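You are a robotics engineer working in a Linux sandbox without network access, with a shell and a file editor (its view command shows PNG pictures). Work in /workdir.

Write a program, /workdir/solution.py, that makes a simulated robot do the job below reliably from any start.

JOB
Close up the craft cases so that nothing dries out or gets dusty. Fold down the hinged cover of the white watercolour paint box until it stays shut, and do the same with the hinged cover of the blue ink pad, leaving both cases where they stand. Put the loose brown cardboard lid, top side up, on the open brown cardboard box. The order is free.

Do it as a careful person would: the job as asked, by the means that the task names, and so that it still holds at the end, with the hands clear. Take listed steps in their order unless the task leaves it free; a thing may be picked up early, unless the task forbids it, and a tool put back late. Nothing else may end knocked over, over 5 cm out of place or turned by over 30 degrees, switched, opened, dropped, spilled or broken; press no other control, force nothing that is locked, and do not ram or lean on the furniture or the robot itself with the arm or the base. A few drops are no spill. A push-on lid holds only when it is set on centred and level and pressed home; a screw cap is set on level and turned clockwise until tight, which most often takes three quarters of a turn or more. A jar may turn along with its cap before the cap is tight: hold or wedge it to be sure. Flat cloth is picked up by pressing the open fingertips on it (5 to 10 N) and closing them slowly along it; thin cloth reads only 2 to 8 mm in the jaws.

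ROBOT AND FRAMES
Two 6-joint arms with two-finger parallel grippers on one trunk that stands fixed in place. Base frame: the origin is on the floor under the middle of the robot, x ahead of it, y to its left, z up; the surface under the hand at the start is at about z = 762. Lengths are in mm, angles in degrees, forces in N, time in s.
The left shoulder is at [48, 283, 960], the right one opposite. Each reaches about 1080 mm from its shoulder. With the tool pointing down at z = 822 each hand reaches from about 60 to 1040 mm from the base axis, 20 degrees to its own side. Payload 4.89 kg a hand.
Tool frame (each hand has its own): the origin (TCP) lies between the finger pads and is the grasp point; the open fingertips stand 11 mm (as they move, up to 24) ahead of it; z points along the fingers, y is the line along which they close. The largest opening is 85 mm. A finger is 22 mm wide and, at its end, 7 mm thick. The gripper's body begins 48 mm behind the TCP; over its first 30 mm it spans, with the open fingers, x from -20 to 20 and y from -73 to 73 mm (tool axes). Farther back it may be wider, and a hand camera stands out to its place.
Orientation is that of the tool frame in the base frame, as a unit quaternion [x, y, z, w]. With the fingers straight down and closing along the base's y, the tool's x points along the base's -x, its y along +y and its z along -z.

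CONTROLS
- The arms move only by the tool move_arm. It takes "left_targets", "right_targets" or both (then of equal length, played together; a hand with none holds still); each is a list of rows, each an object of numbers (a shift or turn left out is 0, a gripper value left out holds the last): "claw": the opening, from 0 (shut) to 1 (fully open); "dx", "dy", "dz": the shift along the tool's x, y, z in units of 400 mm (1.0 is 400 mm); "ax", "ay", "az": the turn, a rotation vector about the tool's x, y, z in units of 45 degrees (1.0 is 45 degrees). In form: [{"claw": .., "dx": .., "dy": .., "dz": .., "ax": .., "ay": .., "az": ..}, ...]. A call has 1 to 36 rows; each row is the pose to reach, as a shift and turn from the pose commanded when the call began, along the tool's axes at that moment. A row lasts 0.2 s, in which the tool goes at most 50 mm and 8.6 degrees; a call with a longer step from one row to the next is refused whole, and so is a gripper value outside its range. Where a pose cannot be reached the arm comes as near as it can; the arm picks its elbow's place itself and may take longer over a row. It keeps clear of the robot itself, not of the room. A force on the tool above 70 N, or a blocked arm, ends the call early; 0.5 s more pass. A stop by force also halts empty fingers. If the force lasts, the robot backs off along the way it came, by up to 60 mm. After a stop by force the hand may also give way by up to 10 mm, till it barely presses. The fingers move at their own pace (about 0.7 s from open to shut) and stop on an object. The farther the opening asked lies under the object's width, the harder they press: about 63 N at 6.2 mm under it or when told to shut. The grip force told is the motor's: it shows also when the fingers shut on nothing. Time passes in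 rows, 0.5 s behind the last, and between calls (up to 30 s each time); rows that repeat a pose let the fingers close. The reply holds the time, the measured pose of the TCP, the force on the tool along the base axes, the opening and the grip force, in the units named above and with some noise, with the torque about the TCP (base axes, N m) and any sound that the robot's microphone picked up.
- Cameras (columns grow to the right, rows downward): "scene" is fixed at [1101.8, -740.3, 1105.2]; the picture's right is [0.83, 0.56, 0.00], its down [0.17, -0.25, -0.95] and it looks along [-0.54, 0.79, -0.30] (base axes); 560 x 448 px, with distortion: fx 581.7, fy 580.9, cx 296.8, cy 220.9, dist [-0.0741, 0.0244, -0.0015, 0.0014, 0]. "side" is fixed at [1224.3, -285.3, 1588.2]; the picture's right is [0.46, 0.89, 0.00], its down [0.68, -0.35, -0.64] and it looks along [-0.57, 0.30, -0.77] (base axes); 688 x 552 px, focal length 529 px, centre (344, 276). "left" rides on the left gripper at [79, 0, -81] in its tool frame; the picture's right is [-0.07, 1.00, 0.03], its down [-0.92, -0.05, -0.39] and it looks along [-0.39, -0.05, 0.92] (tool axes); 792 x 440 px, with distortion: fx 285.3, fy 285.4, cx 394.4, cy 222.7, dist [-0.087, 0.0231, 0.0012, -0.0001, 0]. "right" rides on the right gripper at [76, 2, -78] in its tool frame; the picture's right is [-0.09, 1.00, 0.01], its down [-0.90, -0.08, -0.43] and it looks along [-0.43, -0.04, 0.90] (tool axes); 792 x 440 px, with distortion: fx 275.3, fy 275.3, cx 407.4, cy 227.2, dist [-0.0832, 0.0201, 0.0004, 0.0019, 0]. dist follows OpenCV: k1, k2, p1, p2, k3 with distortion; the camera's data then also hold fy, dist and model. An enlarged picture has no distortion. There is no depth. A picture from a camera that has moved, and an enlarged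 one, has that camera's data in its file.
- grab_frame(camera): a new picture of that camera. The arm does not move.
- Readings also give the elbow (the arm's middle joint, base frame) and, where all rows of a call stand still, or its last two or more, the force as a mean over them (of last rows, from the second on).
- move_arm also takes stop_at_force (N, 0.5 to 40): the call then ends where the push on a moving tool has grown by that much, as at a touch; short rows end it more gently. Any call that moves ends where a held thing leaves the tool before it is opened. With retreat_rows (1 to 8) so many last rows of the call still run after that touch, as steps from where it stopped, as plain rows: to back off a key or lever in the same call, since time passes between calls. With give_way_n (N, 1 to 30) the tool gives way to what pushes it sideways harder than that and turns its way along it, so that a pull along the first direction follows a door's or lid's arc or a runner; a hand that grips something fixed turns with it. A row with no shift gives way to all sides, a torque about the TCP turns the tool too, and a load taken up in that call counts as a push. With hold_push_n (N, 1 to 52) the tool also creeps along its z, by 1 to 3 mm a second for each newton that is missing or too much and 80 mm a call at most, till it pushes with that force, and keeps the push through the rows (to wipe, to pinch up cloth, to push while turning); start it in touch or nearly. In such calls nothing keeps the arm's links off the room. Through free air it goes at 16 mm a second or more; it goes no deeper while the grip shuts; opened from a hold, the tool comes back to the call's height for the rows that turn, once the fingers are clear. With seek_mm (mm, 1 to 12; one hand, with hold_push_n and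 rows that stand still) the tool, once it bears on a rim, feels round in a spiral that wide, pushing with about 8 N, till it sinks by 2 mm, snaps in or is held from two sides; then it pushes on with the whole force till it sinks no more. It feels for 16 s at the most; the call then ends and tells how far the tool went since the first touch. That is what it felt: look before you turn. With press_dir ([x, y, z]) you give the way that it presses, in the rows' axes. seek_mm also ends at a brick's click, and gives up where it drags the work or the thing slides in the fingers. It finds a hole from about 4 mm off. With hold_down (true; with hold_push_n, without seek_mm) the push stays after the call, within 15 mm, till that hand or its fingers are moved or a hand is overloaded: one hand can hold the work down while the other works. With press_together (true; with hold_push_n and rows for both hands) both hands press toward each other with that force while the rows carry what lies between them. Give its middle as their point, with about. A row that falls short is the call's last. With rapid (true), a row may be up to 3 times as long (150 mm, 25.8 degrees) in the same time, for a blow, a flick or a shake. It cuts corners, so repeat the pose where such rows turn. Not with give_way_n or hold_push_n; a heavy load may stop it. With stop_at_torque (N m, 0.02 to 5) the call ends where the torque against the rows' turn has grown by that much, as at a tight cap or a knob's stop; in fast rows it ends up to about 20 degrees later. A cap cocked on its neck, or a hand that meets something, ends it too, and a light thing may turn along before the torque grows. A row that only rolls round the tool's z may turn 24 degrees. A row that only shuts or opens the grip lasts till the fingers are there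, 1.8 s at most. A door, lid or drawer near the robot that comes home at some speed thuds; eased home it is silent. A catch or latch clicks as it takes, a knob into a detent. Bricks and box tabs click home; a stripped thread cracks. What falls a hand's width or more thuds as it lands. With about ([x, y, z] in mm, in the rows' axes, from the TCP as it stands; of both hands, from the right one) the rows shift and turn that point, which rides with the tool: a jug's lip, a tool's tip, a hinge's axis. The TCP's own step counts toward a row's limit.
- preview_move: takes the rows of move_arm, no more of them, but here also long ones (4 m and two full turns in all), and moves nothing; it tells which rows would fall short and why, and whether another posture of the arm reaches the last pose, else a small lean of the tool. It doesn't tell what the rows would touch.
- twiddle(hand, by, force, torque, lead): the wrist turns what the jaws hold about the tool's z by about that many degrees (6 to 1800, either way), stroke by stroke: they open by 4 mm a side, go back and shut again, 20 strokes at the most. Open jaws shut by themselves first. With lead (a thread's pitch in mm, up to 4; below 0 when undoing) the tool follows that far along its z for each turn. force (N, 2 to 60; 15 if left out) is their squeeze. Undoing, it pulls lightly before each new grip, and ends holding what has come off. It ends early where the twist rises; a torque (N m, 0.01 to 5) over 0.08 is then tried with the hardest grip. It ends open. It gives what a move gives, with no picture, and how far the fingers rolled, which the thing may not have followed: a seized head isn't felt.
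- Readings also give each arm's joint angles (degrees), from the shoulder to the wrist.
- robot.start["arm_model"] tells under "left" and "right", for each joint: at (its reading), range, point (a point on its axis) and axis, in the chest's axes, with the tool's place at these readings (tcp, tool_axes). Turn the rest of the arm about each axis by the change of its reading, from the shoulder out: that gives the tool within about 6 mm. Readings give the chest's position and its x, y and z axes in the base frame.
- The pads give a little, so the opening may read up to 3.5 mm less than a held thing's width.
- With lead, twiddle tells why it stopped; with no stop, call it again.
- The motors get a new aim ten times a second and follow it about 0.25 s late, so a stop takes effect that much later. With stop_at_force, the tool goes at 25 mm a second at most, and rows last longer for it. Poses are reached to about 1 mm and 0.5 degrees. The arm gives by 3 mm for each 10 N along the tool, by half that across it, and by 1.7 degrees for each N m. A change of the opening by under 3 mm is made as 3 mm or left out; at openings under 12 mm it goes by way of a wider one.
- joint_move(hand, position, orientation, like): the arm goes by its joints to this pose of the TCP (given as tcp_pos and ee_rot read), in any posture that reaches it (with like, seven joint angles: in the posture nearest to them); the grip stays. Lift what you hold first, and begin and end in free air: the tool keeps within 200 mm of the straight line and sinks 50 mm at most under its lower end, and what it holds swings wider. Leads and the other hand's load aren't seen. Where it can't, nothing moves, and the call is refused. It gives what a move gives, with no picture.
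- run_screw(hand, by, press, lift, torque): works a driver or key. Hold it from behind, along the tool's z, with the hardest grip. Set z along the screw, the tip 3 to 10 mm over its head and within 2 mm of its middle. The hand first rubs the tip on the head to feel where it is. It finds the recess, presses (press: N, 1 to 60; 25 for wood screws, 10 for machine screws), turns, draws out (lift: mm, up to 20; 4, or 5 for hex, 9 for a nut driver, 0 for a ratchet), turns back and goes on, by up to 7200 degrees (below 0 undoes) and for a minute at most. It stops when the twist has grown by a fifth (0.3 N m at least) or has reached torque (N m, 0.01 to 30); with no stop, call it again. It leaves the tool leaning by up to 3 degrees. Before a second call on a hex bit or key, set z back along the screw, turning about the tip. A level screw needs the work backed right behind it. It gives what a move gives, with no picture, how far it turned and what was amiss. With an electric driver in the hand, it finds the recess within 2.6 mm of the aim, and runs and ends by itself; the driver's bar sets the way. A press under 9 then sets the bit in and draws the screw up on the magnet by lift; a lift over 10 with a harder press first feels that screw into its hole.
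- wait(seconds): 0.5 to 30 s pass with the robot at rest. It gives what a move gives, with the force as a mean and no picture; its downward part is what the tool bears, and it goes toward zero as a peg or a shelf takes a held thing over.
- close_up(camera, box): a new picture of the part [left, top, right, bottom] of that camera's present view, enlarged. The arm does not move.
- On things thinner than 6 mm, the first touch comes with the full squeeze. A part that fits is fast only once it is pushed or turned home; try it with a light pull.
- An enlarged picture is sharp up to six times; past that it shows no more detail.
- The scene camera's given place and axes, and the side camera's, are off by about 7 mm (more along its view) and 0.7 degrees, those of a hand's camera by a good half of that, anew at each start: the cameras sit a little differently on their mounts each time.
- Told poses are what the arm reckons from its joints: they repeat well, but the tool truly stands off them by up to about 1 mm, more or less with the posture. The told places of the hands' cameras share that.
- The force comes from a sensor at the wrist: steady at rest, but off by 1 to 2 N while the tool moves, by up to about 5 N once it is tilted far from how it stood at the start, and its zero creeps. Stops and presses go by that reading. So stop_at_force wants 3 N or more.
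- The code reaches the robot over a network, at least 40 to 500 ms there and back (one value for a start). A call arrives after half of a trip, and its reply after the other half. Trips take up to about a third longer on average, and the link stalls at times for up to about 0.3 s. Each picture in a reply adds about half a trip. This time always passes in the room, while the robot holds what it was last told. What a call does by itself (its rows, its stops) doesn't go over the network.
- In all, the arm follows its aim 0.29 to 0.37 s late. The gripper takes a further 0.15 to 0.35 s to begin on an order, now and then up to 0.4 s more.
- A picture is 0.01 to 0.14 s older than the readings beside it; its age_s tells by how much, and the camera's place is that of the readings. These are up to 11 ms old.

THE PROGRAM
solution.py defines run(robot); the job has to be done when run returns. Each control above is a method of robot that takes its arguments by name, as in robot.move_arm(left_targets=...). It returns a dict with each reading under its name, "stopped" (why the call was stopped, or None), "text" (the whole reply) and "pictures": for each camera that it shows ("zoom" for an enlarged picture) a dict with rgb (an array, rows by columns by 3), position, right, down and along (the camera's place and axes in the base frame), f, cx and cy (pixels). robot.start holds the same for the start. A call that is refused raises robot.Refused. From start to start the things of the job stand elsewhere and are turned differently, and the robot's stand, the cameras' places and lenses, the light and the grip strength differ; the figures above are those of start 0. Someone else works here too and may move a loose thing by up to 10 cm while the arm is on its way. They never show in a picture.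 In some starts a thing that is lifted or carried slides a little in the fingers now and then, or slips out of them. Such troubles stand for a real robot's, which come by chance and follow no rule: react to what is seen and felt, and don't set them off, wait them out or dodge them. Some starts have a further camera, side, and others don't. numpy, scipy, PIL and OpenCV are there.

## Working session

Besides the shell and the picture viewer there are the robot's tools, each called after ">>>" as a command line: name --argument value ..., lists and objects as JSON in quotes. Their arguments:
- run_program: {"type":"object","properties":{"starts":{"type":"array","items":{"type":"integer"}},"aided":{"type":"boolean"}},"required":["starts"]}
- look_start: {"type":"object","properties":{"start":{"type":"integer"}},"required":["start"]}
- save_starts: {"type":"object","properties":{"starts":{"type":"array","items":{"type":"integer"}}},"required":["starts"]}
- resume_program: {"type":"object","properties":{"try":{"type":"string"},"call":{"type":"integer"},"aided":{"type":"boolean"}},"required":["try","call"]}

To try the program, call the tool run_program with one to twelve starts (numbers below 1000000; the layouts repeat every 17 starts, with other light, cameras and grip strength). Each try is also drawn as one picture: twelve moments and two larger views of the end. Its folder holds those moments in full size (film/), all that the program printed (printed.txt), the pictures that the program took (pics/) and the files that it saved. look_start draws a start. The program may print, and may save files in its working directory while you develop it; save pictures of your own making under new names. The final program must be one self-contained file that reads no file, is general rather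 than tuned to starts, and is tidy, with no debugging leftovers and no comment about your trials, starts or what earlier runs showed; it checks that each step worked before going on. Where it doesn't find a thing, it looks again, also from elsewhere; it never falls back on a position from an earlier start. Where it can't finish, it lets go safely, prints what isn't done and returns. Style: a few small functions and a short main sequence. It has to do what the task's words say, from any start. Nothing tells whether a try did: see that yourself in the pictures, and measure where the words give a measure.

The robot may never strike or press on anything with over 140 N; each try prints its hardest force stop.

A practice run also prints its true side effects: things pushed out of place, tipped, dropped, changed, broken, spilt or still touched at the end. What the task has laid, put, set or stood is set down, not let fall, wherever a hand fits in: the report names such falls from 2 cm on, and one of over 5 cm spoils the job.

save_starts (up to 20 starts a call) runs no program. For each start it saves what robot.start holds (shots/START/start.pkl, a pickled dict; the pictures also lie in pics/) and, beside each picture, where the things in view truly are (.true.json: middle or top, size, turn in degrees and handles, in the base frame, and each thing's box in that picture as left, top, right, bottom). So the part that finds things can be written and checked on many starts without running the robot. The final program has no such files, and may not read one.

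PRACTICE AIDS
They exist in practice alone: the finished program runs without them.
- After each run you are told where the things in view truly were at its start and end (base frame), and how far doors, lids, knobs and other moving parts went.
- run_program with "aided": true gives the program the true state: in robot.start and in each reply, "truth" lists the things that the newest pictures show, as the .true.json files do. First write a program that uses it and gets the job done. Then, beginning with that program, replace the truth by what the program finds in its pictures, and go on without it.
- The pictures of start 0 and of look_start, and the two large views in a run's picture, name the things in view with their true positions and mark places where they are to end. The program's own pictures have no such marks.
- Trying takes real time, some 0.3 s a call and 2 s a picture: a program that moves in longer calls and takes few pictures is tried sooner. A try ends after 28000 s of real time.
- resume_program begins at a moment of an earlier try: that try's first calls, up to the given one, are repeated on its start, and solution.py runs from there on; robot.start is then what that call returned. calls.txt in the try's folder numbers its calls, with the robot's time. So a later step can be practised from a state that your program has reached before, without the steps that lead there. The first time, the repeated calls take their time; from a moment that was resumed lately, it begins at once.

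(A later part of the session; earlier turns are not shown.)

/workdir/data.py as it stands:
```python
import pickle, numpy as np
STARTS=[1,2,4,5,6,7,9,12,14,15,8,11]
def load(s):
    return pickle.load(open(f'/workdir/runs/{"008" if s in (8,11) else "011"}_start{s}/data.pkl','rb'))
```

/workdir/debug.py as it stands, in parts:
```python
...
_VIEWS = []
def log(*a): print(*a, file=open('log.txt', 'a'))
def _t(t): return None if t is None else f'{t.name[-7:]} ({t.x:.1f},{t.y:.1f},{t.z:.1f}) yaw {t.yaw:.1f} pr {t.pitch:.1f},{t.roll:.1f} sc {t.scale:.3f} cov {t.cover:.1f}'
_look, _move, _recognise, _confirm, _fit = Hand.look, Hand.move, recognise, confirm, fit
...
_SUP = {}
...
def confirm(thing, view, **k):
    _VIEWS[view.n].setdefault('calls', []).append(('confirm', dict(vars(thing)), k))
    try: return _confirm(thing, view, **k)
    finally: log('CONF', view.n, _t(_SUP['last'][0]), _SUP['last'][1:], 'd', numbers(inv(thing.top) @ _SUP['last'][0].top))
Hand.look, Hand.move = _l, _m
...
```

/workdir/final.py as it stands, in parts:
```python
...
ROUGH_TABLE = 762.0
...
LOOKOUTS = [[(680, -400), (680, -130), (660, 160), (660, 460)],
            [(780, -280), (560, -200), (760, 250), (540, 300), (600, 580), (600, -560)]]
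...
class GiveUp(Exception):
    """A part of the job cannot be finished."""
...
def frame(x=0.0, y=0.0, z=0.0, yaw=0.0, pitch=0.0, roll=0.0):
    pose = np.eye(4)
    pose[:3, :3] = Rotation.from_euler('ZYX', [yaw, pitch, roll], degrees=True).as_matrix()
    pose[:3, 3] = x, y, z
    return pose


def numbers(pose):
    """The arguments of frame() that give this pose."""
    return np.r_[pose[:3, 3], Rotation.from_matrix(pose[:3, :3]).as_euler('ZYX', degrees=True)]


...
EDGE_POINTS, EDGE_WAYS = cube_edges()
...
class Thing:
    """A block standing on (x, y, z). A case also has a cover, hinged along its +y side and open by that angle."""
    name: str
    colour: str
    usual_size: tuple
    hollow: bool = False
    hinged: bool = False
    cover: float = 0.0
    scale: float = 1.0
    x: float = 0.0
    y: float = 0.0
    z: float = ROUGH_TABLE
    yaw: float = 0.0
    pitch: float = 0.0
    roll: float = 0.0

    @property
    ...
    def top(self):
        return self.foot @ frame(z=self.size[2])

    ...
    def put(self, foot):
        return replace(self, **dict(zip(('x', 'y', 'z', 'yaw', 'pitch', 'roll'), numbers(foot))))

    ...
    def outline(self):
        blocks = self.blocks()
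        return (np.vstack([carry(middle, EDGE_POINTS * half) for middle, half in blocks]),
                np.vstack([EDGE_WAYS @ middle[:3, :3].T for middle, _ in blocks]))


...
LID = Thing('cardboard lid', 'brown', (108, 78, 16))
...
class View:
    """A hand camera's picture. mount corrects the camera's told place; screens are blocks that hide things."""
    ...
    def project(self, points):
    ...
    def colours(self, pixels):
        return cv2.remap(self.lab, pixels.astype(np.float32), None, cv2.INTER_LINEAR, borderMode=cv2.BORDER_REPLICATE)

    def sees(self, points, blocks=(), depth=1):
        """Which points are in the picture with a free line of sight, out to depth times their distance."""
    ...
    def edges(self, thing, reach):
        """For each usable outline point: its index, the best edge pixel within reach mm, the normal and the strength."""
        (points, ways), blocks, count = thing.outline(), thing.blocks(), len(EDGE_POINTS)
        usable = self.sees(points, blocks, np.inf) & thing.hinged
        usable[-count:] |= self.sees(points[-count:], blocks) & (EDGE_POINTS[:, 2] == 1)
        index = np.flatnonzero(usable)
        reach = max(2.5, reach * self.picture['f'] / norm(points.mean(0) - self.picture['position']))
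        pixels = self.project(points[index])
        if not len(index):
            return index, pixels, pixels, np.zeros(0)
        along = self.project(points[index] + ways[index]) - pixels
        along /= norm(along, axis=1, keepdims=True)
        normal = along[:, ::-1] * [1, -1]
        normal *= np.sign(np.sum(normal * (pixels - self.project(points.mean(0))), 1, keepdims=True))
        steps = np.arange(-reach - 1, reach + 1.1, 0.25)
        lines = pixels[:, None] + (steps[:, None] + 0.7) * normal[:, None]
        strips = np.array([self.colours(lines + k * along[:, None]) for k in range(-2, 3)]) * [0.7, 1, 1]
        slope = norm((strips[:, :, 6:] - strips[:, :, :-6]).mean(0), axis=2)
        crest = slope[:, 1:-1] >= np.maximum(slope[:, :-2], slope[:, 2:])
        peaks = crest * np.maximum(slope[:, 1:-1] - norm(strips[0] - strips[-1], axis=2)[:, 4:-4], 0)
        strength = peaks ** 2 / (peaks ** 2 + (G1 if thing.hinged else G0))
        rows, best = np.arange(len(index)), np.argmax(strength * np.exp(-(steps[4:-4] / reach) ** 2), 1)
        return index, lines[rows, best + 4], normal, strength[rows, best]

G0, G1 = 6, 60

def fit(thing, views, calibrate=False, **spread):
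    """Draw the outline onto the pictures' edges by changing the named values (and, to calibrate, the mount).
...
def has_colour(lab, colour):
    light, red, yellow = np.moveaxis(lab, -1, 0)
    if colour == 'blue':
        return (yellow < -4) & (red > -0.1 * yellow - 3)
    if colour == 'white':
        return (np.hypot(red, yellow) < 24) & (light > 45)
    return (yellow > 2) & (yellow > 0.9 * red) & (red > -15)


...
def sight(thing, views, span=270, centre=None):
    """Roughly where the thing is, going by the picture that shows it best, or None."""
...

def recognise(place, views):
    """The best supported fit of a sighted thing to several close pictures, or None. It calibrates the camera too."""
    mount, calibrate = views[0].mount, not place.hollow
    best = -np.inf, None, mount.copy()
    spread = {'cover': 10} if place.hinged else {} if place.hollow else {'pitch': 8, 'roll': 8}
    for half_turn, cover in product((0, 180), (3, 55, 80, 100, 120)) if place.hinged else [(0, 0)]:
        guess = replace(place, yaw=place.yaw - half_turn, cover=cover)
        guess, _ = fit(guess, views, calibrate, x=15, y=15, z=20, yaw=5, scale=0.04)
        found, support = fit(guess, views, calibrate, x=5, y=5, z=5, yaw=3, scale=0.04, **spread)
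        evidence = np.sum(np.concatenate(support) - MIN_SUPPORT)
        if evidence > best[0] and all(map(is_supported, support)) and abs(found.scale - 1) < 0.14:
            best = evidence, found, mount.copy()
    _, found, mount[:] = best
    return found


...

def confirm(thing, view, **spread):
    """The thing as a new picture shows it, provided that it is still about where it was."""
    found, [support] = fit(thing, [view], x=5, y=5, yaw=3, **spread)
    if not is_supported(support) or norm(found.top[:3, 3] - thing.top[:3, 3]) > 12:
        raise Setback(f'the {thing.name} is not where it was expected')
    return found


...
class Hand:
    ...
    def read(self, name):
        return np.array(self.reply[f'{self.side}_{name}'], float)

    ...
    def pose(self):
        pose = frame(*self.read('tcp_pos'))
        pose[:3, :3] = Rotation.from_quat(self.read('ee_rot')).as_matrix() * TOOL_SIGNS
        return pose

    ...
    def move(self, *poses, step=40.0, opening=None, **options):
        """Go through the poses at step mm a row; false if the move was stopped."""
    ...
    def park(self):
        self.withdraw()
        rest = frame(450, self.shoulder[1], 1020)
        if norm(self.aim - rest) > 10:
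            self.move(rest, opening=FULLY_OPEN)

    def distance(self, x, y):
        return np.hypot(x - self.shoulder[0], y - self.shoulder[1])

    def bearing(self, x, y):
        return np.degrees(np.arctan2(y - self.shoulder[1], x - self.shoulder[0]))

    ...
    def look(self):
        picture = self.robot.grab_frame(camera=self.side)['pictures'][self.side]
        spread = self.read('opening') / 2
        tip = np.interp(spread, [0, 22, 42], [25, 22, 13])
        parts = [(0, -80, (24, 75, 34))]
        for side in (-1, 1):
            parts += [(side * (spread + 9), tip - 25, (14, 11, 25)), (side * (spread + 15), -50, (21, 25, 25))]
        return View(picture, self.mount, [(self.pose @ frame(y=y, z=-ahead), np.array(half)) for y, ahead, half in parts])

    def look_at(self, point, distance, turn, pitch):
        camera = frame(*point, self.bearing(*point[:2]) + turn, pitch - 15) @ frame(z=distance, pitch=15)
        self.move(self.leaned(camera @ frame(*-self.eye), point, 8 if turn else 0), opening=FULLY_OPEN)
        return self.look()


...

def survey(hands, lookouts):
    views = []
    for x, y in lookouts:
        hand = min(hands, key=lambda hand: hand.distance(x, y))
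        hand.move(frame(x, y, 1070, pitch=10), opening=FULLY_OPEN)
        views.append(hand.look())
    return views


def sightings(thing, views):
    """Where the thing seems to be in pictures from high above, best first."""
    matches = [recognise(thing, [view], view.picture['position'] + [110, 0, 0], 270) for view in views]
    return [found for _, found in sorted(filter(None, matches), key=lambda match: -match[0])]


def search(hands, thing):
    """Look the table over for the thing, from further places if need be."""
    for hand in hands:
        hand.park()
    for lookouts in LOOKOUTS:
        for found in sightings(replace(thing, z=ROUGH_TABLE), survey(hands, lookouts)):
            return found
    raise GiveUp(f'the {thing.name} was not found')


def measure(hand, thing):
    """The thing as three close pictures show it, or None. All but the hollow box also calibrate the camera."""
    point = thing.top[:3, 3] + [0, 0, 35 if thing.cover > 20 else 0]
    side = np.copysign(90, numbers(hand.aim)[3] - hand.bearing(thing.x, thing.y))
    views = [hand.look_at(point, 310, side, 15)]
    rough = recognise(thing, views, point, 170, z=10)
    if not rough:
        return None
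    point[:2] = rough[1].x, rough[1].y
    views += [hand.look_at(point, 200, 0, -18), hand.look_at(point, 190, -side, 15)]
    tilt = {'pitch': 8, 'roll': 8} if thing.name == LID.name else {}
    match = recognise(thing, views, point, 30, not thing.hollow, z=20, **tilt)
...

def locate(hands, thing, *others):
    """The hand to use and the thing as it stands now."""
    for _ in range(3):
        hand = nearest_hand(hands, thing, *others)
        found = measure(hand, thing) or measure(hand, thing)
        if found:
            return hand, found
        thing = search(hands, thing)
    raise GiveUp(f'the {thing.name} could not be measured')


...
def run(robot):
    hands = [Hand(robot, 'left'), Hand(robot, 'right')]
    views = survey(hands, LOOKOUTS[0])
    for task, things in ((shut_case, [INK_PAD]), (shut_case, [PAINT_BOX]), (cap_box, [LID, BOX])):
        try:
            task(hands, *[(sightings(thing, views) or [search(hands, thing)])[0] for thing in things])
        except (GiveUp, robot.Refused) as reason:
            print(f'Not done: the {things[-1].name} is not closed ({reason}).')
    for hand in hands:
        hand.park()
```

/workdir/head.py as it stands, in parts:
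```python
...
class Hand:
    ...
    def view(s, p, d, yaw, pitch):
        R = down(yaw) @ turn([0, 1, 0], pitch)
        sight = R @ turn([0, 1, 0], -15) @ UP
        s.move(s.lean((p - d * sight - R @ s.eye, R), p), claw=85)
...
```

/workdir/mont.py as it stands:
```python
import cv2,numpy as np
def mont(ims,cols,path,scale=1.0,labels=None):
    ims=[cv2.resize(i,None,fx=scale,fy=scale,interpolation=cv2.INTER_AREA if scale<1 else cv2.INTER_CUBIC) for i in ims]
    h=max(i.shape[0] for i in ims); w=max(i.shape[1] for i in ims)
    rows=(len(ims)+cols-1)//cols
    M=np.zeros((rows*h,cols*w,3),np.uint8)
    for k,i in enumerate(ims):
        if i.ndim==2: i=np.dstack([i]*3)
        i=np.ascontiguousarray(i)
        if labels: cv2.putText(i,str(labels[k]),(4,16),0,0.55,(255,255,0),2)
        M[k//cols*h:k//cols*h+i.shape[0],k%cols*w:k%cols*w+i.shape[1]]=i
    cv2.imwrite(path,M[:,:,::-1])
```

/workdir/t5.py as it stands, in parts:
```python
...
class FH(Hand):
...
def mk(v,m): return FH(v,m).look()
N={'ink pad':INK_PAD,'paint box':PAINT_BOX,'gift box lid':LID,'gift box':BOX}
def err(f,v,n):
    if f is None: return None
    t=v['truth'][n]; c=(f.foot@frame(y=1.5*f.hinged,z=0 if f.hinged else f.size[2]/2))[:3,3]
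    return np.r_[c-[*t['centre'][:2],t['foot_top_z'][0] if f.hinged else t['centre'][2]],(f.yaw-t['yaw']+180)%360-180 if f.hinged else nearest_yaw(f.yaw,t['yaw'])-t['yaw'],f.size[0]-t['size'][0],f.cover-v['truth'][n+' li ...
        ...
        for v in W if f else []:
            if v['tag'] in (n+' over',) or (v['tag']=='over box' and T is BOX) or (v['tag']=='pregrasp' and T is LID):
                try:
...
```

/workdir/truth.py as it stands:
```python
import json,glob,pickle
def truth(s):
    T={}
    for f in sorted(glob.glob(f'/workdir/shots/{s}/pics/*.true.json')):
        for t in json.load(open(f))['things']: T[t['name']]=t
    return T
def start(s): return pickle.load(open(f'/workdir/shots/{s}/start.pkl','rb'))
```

```bash
cd /workdir && python - <<'EOF'
s=open('final.py').read()
s=s.replace("(G1 if thing.hinged else G0)","6").replace("\nG0, G1 = 6, 60\n","\n")
open('final.py','w').write(s)
EOF
cat > dr.py <<'EOF'
import cv2, numpy as np
def draw(view, *things, k=1, reach=3):
    im = cv2.resize(view.picture['rgb'], None, fx=k, fy=k, interpolation=cv2.INTER_CUBIC)
    for thing in things:
        idx,px,n,st=view.edges(thing,reach)
        P=thing.outline()[0]
        for p in view.project(P[idx]): cv2.circle(im, tuple(np.round((p + .5) * k - .5).astype(int)), 1, (0, 255, 0), -1)
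        for p,s in zip(px,st):
            if s>.3: cv2.circle(im, tuple(np.round((p + .5) * k - .5).astype(int)), 1, (255, 0, 0), -1)
    return im
EOF
cat > t7.py <<'EOF'
from t5 import *
from dr import draw
from mont import mont
ims=[];L=[]
for s in STARTS:
    D=load(s); W=D['views']; n='gift box lid'; m=np.zeros(6)
    vs=[v for v in W if v['tag']==n+' cal']; V=[mk(v,m) for v in vs]
    lid=recognise(sight(LID,V[:1],170,vs[0]['truth'][n]['centre']),V)
    v=[v for v in W if v['tag']=='over box'][0]; view=mk(v,m)
    h,[sup]=fit(lid.put(FH(v,m).pose@frame(z=-17)),[view],x=5,y=5,yaw=3,z=3,pitch=8,roll=1)
    print(s,err(lid,vs[0],n),m,'held',err(h,v,n),round(sup.mean(),2),numbers(inv(FH(v,m).pose)@h.foot),v['truth'][n]['tilt'])
    ims.append(draw(view,h)[:,150:650]);L.append(s)
mont(ims,4,'v/a.png',0.9,L)
EOF
python t7.py
```

```text
1 [ 0.1 -0.2 -0.8  0.6 -0.7  1.9] [ 2.5  2.6  0.3  0.1  0.4 -0.2] held [-1.2 -2.  -2.5  0.3 -0.7  0.3] 0.57 [ -2.6  -0.2 -19.    0.6   0.3  -0. ] 0
2 [-0.2  0.2 -1.   0.1  2.9  0.5] [-1.8  0.8 -1.8 -0.  -0.1 -0. ] held [ -6.7 -85.5  47.1  23.3   2.9   0.6] 0.0 [ -0.3  -0.  -17.   -0.   -0.5   0. ] 0
4 [ 0.1  0.2 -0.1 -0.4  0.1  0.2] [ 1.2  1.8 -0.1  0.  -0.3  0.1] held [-3.6 -0.8 -0.7 -0.5  0.1  0.2] 0.49 [ -4.    0.  -17.2  -0.2   0.2  -0. ] 0
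5 [-0.2 -0.2 -0.5  0.3 -1.1  0.3] [0.7 0.9 1.6 0.  0.  0. ] held [-0.4  3.7 -1.9 -0.  -1.1  0.1] 0.51 [ -3.3  -0.8 -19.    0.   -0.    0. ] 0
6 [ 0.4 -0.5 -0.6  0.1 -0.7  0.3] [-0.9 -0.3  0.5 -0.  -0.   0. ] held [ 1.2  3.6 -2.2 -0.2 -0.7  0.1] 0.68 [ -4.2  -0.1 -19.4   0.2  -0.    0. ] 0
7 [-0.3 -1.1 -0.1 -0.  -0.8  0.2] [ 2.3  1.2  0.9  0.   0.3 -0.3] held [-0.2  2.6 -1.3  0.  -0.8  0.3] 0.63 [ -2.8   0.1 -18.4  -0.2  -0.4  -0.1] 0
9 [-0.8  0.  -0.4 -0.3  1.   0.1] [-3.  -2.1 -1.8 -0.1 -0.3  0.1] held [ 107.5 -330.8   38.5  -12.2    1.    12.1] 0.2 [  3.   -4.6 -26.4   5.6  12.    0.5] 0
12 [ 0.3  0.1 -0.2 -0.2  0.7  0.2] [ 5.6  2.7 -1.2  0.   0.1 -0.1] held [-3.9 -1.1 -0.1  0.1  0.7  0.4] 0.8 [ -4.2   1.1 -16.8  -0.1  -0.3  -0.1] 0
14 [ 0.6  0.  -0.8  0.1 -0.3  1.2] [ 2.1  2.5  1.3  0.1  0.4 -0.3] held [ 0.6 -0.1 -1.  -0.6 -0.3  0.6] 0.81 [  0.3   0.3 -18.3  -0.2  -0.7   0.2] 0
15 [-0.3  1.1 -0.7 -0.4  3.4  0.1] [-4.  -0.6 -2.3 -0.1 -0.2 -0. ] held [-1.3  3.5  2.4 -0.3  3.4  0.4] 0.64 [ -2.   -0.2 -14.1  -0.3   0.4  -0.1] 1
8 [-0.1  0.5 -0.3  0.2  3.   0.4] [-0.4 -1.5 -2.2 -0.1 -0.3  0.2] held [0.5 0.3 1.5 0.1 3.  0.4] 0.76 [  0.7  -0.4 -15.9   0.4  -0.1  -0.1] 0
11 [ 0.6 -0.2 -1.2 -0.7 -0.4  0.3] [ 0.7  1.   0.8  0.   0.  -0. ] held [-2.2 -3.2 -1.8 -0.8 -0.4  0.3] 0.51 [ -4.1  -0.1 -19.5  -0.5   0.    0.1] 0
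```

View /workdir/v/a.png

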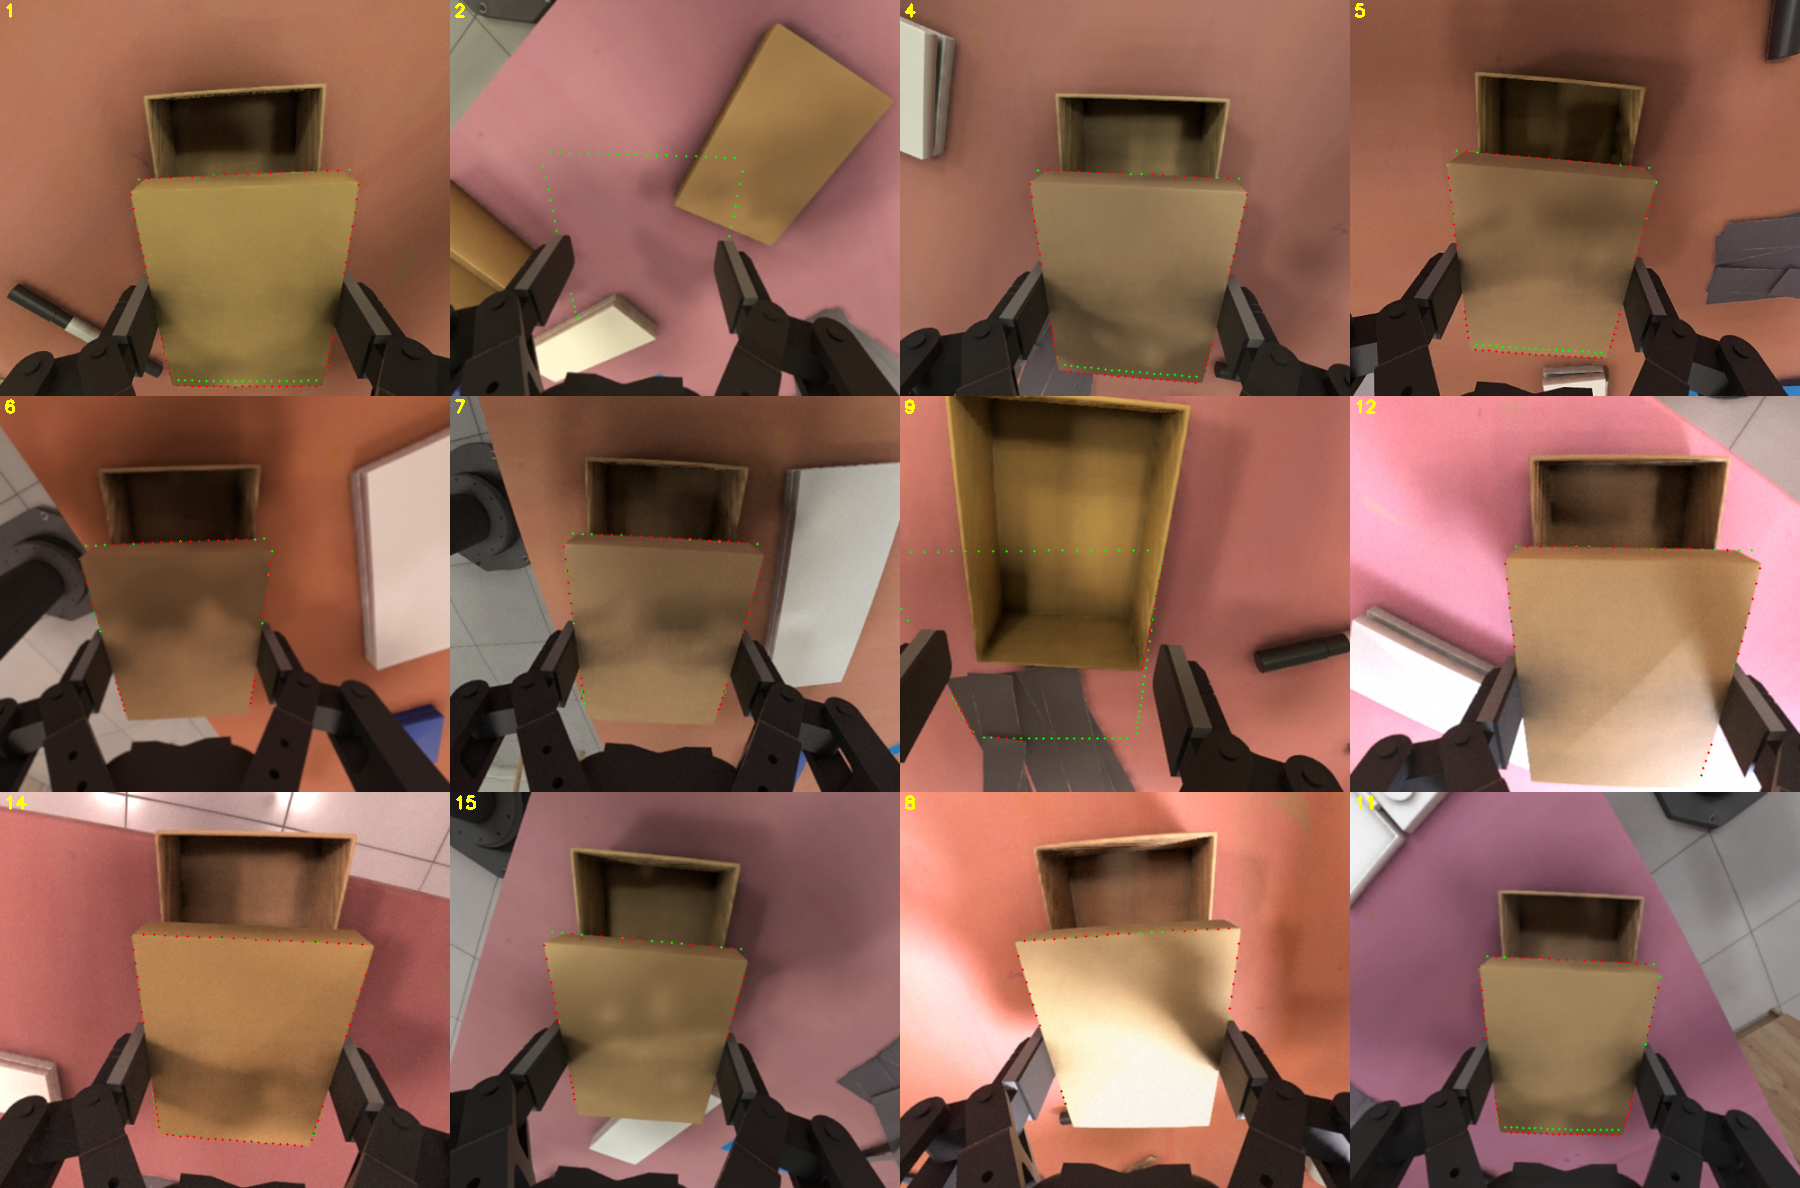

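```bash
cd /workdir && python - <<'EOF'
s=open('final.py').read()
s=s.replace("    hinged: bool = False\n","    hinged: bool = False\n    held: bool = False\n")
s=s.replace("""        usable = self.sees(points, blocks, np.inf) & thing.hinged
        usable[-count:] |= self.sees(points[-count:], blocks) & (EDGE_POINTS[:, 2] == 1)
""","""        usable = self.sees(points, blocks, np.inf) & (thing.hinged or thing.held)
        if not thing.held:
            usable[-count:] |= self.sees(points[-count:], blocks) & (EDGE_POINTS[:, 2] == 1)
""")
s=s.replace("(0, -80, (24, 75, 34))","(0, -80, (21, 75, 32))")
open('final.py','w').write(s)
EOF
sed -i 's/fit(lid.put(FH/fit(replace(lid,held=True).put(FH/' t7.py; python t7.py
```

```text
1 [ 0.1 -0.2 -0.8  0.6 -0.7  1.9] [ 2.5  2.6  0.3  0.1  0.4 -0.2] held [ 1.3  1.6 -2.4  0.3 -0.7  0.1] 0.84 [  1.8  -0.2 -19.    0.6   0.2  -0.2] 0
2 [-0.2  0.2 -1.   0.1  2.9  0.5] [-1.8  0.8 -1.8 -0.  -0.1 -0. ] held [ -6.4 -85.7  47.1  23.3   2.9   0.3] 0.0 [  0.   0. -17.   0.  -0.  -0.] 0
4 [ 0.1  0.2 -0.1 -0.4  0.1  0.2] [ 1.2  1.8 -0.1  0.  -0.3  0.1] held [ 0.7  0.8 -0.6 -0.5  0.1  0.3] 0.75 [  0.6  -0.  -17.1  -0.2   0.   -0.1] 0
5 [-0.2 -0.2 -0.5  0.3 -1.1  0.3] [0.7 0.9 1.6 0.  0.  0. ] held [-1.  -0.8 -1.8  0.  -1.1  0.3] 0.81 [  1.3  -0.8 -19.    0.   -0.3   0.2] 0
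6 [ 0.4 -0.5 -0.6  0.1 -0.7  0.3] [-0.9 -0.3  0.5 -0.  -0.   0. ] held [-0.4 -0.6 -1.9 -0.1 -0.7  0.4] 0.74 [  0.3  -0.1 -19.2   0.2  -0.3   0.4] 0
7 [-0.3 -1.1 -0.1 -0.  -0.8  0.2] [ 2.3  1.2  0.9  0.   0.3 -0.3] held [-0.5 -1.3 -1.1 -0.  -0.8  0.6] 0.7 [  1.1   0.1 -18.2  -0.3  -0.6  -0.1] 0
9 [-0.8  0.  -0.4 -0.3  1.   0.1] [-3.  -2.1 -1.8 -0.1 -0.3  0.1] held [ 105.4 -330.    38.5  -12.1    1.    10.6] 0.18 [  1.   -4.4 -26.4   5.7  10.6   0.4] 0
12 [ 0.3  0.1 -0.2 -0.2  0.7  0.2] [ 5.6  2.7 -1.2  0.   0.1 -0.1] held [-0.6  0.6  0.3 -0.1  0.7  0.8] 0.86 [ -0.4   0.9 -16.5  -0.3  -0.7  -0.7] 0
14 [ 0.6  0.  -0.8  0.1 -0.3  1.2] [ 2.1  2.5  1.3  0.1  0.4 -0.3] held [ 0.7 -0.1 -1.1 -0.6 -0.3  0.6] 0.77 [  0.5   0.3 -18.3  -0.3  -0.7   0.2] 0
15 [-0.3  1.1 -0.7 -0.4  3.4  0.1] [-4.  -0.6 -2.3 -0.1 -0.2 -0. ] held [ 0.7 -0.3  2.5 -0.1  3.4  0.4] 0.75 [  2.4  -0.1 -13.9  -0.1   0.1   0.1] 1
8 [-0.1  0.5 -0.3  0.2  3.   0.4] [-0.4 -1.5 -2.2 -0.1 -0.3  0.2] held [ 0.4  0.1  1.4 -0.1  3.   0.1] 0.72 [  0.5  -0.5 -16.1   0.1   0.1  -0. ] 0
11 [ 0.6 -0.2 -1.2 -0.7 -0.4  0.3] [ 0.7  1.   0.8  0.   0.  -0. ] held [ 0.4  0.7 -1.8 -0.8 -0.4  0.4] 0.84 [  0.5  -0.2 -19.4  -0.5  -0.1  -0. ] 0
```

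```bash
cd /workdir && cat > t8.py <<'EOF'
from t5 import *
np.set_printoptions(precision=0, suppress=True, linewidth=200)
from truth import truth,start
import os
def col(view,c):
    g=np.stack(np.meshgrid(np.linspace(-22,22,9),np.linspace(-22,22,9),0),-1)[:,:,0]+c
    if view.sees(g).mean()<.9: return None
    return np.median(view.colours(view.project(g)).reshape(-1,3),0).round().astype(int).tolist()
for s in STARTS:
    W=load(s)['views']; T=W[3]['truth']
    S=[mk(v,np.zeros(6)) for v in W[:4]]
    print(s,'lid',[c for v in S[1:3] if (c:=col(v,np.add(T['gift box lid']['centre'],[0,0,8])))],'slip',col(S[0],T['paper slip']['centre']) if 'paper slip' in T else None, T.get('paper slip',{}).get('centre'))
for s in sorted(map(int,os.listdir('shots'))):
    T=truth(s); P=start(s)['pictures']
    print(s,'lid',col(View(P['left'],np.zeros(6),[]),np.add(T['gift box lid']['centre'],[0,0,8])),'slip',col(View(P['right'],np.zeros(6),[]),T['paper slip']['centre']) if 'paper slip' in T else None, T['gift box lid']['centre'][:2],T['gift box']['centre'][:2],T['gift box lid']['size'])
EOF
python t8.py
```

```text
1 lid [[57, 2, 35], [54, 2, 34]] slip None None
2 lid [[65, 8, 37], [65, 8, 36]] slip None None
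4 lid [[63, 5, 27], [55, 5, 25]] slip None None
5 lid [[59, 9, 28], [70, 10, 33]] slip None [899.0, -593.0, 767.0]
6 lid [[60, 15, 31], [52, 13, 29]] slip [90, -4, 15] [916.0, -503.0, 766.0]
7 lid [[63, 8, 28], [61, 8, 27]] slip [95, 4, 5] [959.0, -448.0, 756.0]
9 lid [[67, 9, 41], [60, 10, 38]] slip [78, -1, 12] [850.0, -664.0, 760.0]
12 lid [[87, 9, 28], [90, 5, 29]] slip None None
14 lid [[71, 17, 40]] slip [91, -3, 14] [910.0, -457.0, 755.0]
15 lid [[64, 6, 31], [59, 6, 30]] slip None [874.0, -619.0, 769.0]
8 lid [[99, -3, 8], [100, -1, 1]] slip None None
11 lid [[62, 6, 27], [67, 6, 28]] slip None None
0 lid [65, 12, 33] slip None [810.0, 427.0] [818.0, 57.0] [108.0, 78.0, 16.0]
1 lid [66, 2, 40] slip None [810.0, 596.0] [714.0, 382.0] [108.0, 78.0, 16.0]
2 lid [67, 9, 38] slip None [704.0, 306.0] [647.0, -20.0] [108.0, 78.0, 16.0]
3 lid [70, 7, 41] slip None [804.0, 513.0] [634.0, 218.0] [108.0, 78.0, 16.0]
4 lid [61, 5, 26] slip None [802.0, 303.0] [780.0, 129.0] [108.0, 78.0, 16.0]
5 lid [64, 10, 30] slip None [631.0, 419.0] [741.0, 208.0] [108.0, 78.0, 16.0]
6 lid [58, 14, 31] slip None [744.0, 450.0] [609.0, 86.0] [108.0, 78.0, 16.0]
7 lid [54, 8, 26] slip [21, 6, 3] [586.0, 379.0] [639.0, 82.0] [108.0, 78.0, 16.0]
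8 lid [100, 0, 0] slip None [814.0, 330.0] [749.0, 430.0] [108.0, 78.0, 16.0]
9 lid [73, 9, 44] slip [16, 2, 4] [733.0, 422.0] [804.0, 106.0] [108.0, 78.0, 16.0]
10 lid [64, 13, 33] slip [45, 0, 9] [721.0, 344.0] [735.0, 178.0] [108.0, 78.0, 16.0]
11 lid [61, 6, 26] slip None [690.0, 427.0] [677.0, 197.0] [108.0, 78.0, 16.0]
12 lid [83, 8, 26] slip None [699.0, 158.0] [612.0, -79.0] [108.0, 78.0, 16.0]
13 lid [68, 3, 33] slip None [749.0, 541.0] [751.0, 304.0] [108.0, 78.0, 16.0]
14 lid [67, 16, 38] slip None [640.0, 603.0] [551.0, 238.0] [108.0, 78.0, 16.0]
15 lid [67, 6, 33] slip None [793.0, 414.0] [665.0, 72.0] [108.0, 78.0, 16.0]
16 lid [61, 16, 27] slip None [768.0, 294.0] [715.0, 80.0] [108.0, 78.0, 16.0]
17 lid [26, -1, 1] slip None [810.0, 427.0] [818.0, 57.0] [108.0, 78.0, 16.0]
18 lid [70, 9, 38] slip None [810.0, 596.0] [714.0, 382.0] [108.0, 78.0, 16.0]
19 lid [47, 13, 21] slip None [704.0, 306.0] [647.0, -20.0] [108.0, 78.0, 16.0]
25 lid [96, 0, 7] slip None [814.0, 330.0] [749.0, 430.0] [108.0, 78.0, 16.0]
28 lid [65, 9, 29] slip None [690.0, 427.0] [677.0, 197.0] [108.0, 78.0, 16.0]
31 lid [69, 9, 36] slip None [640.0, 603.0] [551.0, 238.0] [108.0, 78.0, 16.0]
1008 lid [59, 3, 27] slip None [631.0, 419.0] [741.0, 208.0] [108.0, 78.0, 16.0]
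500011 lid [68, 17, 37] slip [91, 6, 1] [586.0, 379.0] [639.0, 82.0] [108.0, 78.0, 16.0]
```

```bash
cd /workdir && python - <<'EOF'
s=open('final.py').read()
a=s.index("def survey("); b=s.index("def locate(")
s=s[:a]+'''def survey(hands, lookouts):
    """Pictures of the table from high above."""
    for hand in hands:
        hand.park()
    views = []
    for x, y in lookouts:
        hand = min(hands, key=lambda hand: hand.distance(x, y))
        hand.move(frame(x, y, 1070, pitch=10))
        views.append(hand.look())
    return views


def search(hands, thing, views=()):
    """Roughly where the thing is; unless the given pictures show it, new ones are taken from more and more places."""
    thing = replace(thing, z=ROUGH_TABLE)
    place = sight(thing, views)
    for lookouts in LOOKOUTS:
        place = place or sight(thing, survey(hands, lookouts))
    if not place:
        raise GiveUp(f'the {thing.name} was not found')
    return place


def measure(hand, thing):
    """The thing as three close pictures show it, or None."""
    point = thing.top[:3, 3] + [0, 0, 30 * thing.hinged]
    side = np.copysign(90, numbers(hand.aim)[3] - hand.bearing(thing.x, thing.y))
    views = [hand.look_at(point, 310, side, 15)]
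    place = sight(thing, views, 170, point)
    if not place:
        return None
    point[:2] = place.x, place.y
    return recognise(place, views + [hand.look_at(point, 200, 0, -18), hand.look_at(point, 190, -side, 15)])


'''+s[b:]
s=s.replace("    return (yellow > 2) & (yellow > 0.9 * red) & (red > -15)","    return (yellow > np.minimum(0.2 * light, 3 * (97 - light))) & (yellow > 0.9 * red - 2) & (red > -15)")
s=s.replace("(sightings(thing, views) or [search(hands, thing)])[0]","search(hands, thing, views)")
open('final.py','w').write(s)
d=open('debug.py').read()
a=d.index("def recognise("); b=d.index("def confirm(")
d=d[:a]+'''def recognise(place, views):
    t0 = _time.process_time(); m = _recognise(place, views)
    _VIEWS[views[0].n].setdefault('calls', []).append(('recognise', dict(vars(place)), [v.n for v in views], m and dict(vars(m)), views[0].mount.copy()))
    log('REC', place.name, [v.n for v in views], m and (_t(m), _SUP[id(m)][1]), views[0].mount, round(_time.process_time() - t0, 1))
    return m
_sight = sight
def sight(thing, views, *a):
    t0 = _time.process_time(); m = _sight(thing, views, *a)
    if views: _VIEWS[views[0].n].setdefault('calls', []).append(('sight', dict(vars(thing)), [v.n for v in views], a, m and dict(vars(m))))
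    log('SIGHT', thing.name, [v.n for v in views], _t(m), round(_time.process_time() - t0, 1))
    return m
'''+d[b:]
d=d.replace("_VIEWS[view.n].setdefault('calls', []).append(('confirm', dict(vars(thing)), k))\n    try: return _confirm(thing, view, **k)\n    finally: log(","screens = list(view.screens)\n    try: return _confirm(thing, view, **k)\n    finally: _VIEWS[view.n].setdefault('calls', []).append(('confirm', dict(vars(thing)), k, dict(vars(_SUP['last'][0])), screens)); log(")
open('debug.py','w').write(d)
EOF
cat final.py debug.py > solution.py; python -c "import solution"
```

```text
(no output)
```

>>> run_program --starts '[0]'

```text
start 0: the program ran to its end; ended at 419 s after 223 calls; force stops 0; side effects: none; picture: runs/020_start0/film.png
truly, at the start (base frame, mm): gift box lid middle [810.0, 427.0, 770.0], turned -83.0 degrees; gift box middle [818.0, 57.0, 782.0], turned -8.0 degrees; ink pad lid middle [832.0, -368.0, 805.0], turned to 100.2 degrees (shut 0.0, open 180.0); paint box lid middle [850.0, -119.0, 803.0], turned to 100.5 degrees (shut 0.0, open 180.0); ink pad middle [786.0, -364.0, 769.0], turned -95.0 degrees; pen cap middle [959.0, 229.0, 768.0], turned -176.0 degrees; felt pen middle [955.0, 283.0, 769.0], turned -176.0 degrees; paint box middle [806.0, -115.0, 768.0], turned -95.0 degrees
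truly, at the end (base frame, mm): gift box lid middle [810.0, 427.0, 770.0], turned -83.0 degrees; gift box middle [818.0, 57.0, 782.0], turned -8.0 degrees; ink pad lid middle [788.0, -364.0, 778.0], turned to 3.2 degrees (shut 0.0, open 180.0); paint box lid middle [808.0, -114.0, 778.0], turned to 3.4 degrees (shut 0.0, open 180.0); ink pad middle [789.0, -364.0, 769.0], turned -95.0 degrees
truly, parts that move: ink pad lid turns from 0 (shut) to 180 (open) degrees: 100.2 at the start, 3.2 to 100.9 on the way, 3.2 at the end; paint box lid turns from 0 (shut) to 180 (open) degrees: 100.5 at the start, 3.4 to 101 on the way, 3.4 at the end; glue stick knob turns from 0 (shut) to 360 (open) degrees: -0 at the start, -0 to -0 on the way, -0 at the end; peg's sprung half turns from 0 (shut) to 14 (open) degrees: -0 at the start, -0 to -0 on the way, -0 at the end; lamp switch turns from -12 (shut) to 12 (open) degrees: 12 at the start, 12 to 12 on the way, 12 at the end; peg's sprung half turns from 0 (shut) to 14 (open) degrees: -0 at the start, -0 to -0 on the way, -0 at the end; peg's sprung half turns from 0 (shut) to 14 (open) degrees: -0 at the start, -0 to -0 on the way, -0 at the end
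Looking again: the cardboard lid is not where it was expected.
Looking again: the cardboard lid is not where it was expected.
Looking again: the cardboard lid is not where it was expected.
Looking again: the cardboard lid is not where it was expected.
Looking again: the cardboard lid is not where it was expected.
Looking again: the cardboard lid is not where it was expected.
Looking again: the cardboard lid is not where it was expected.
Looking again: the cardboard lid is not where it was expected.
Not done: the cardboard box is not closed (the lid does not sit on the box).
```

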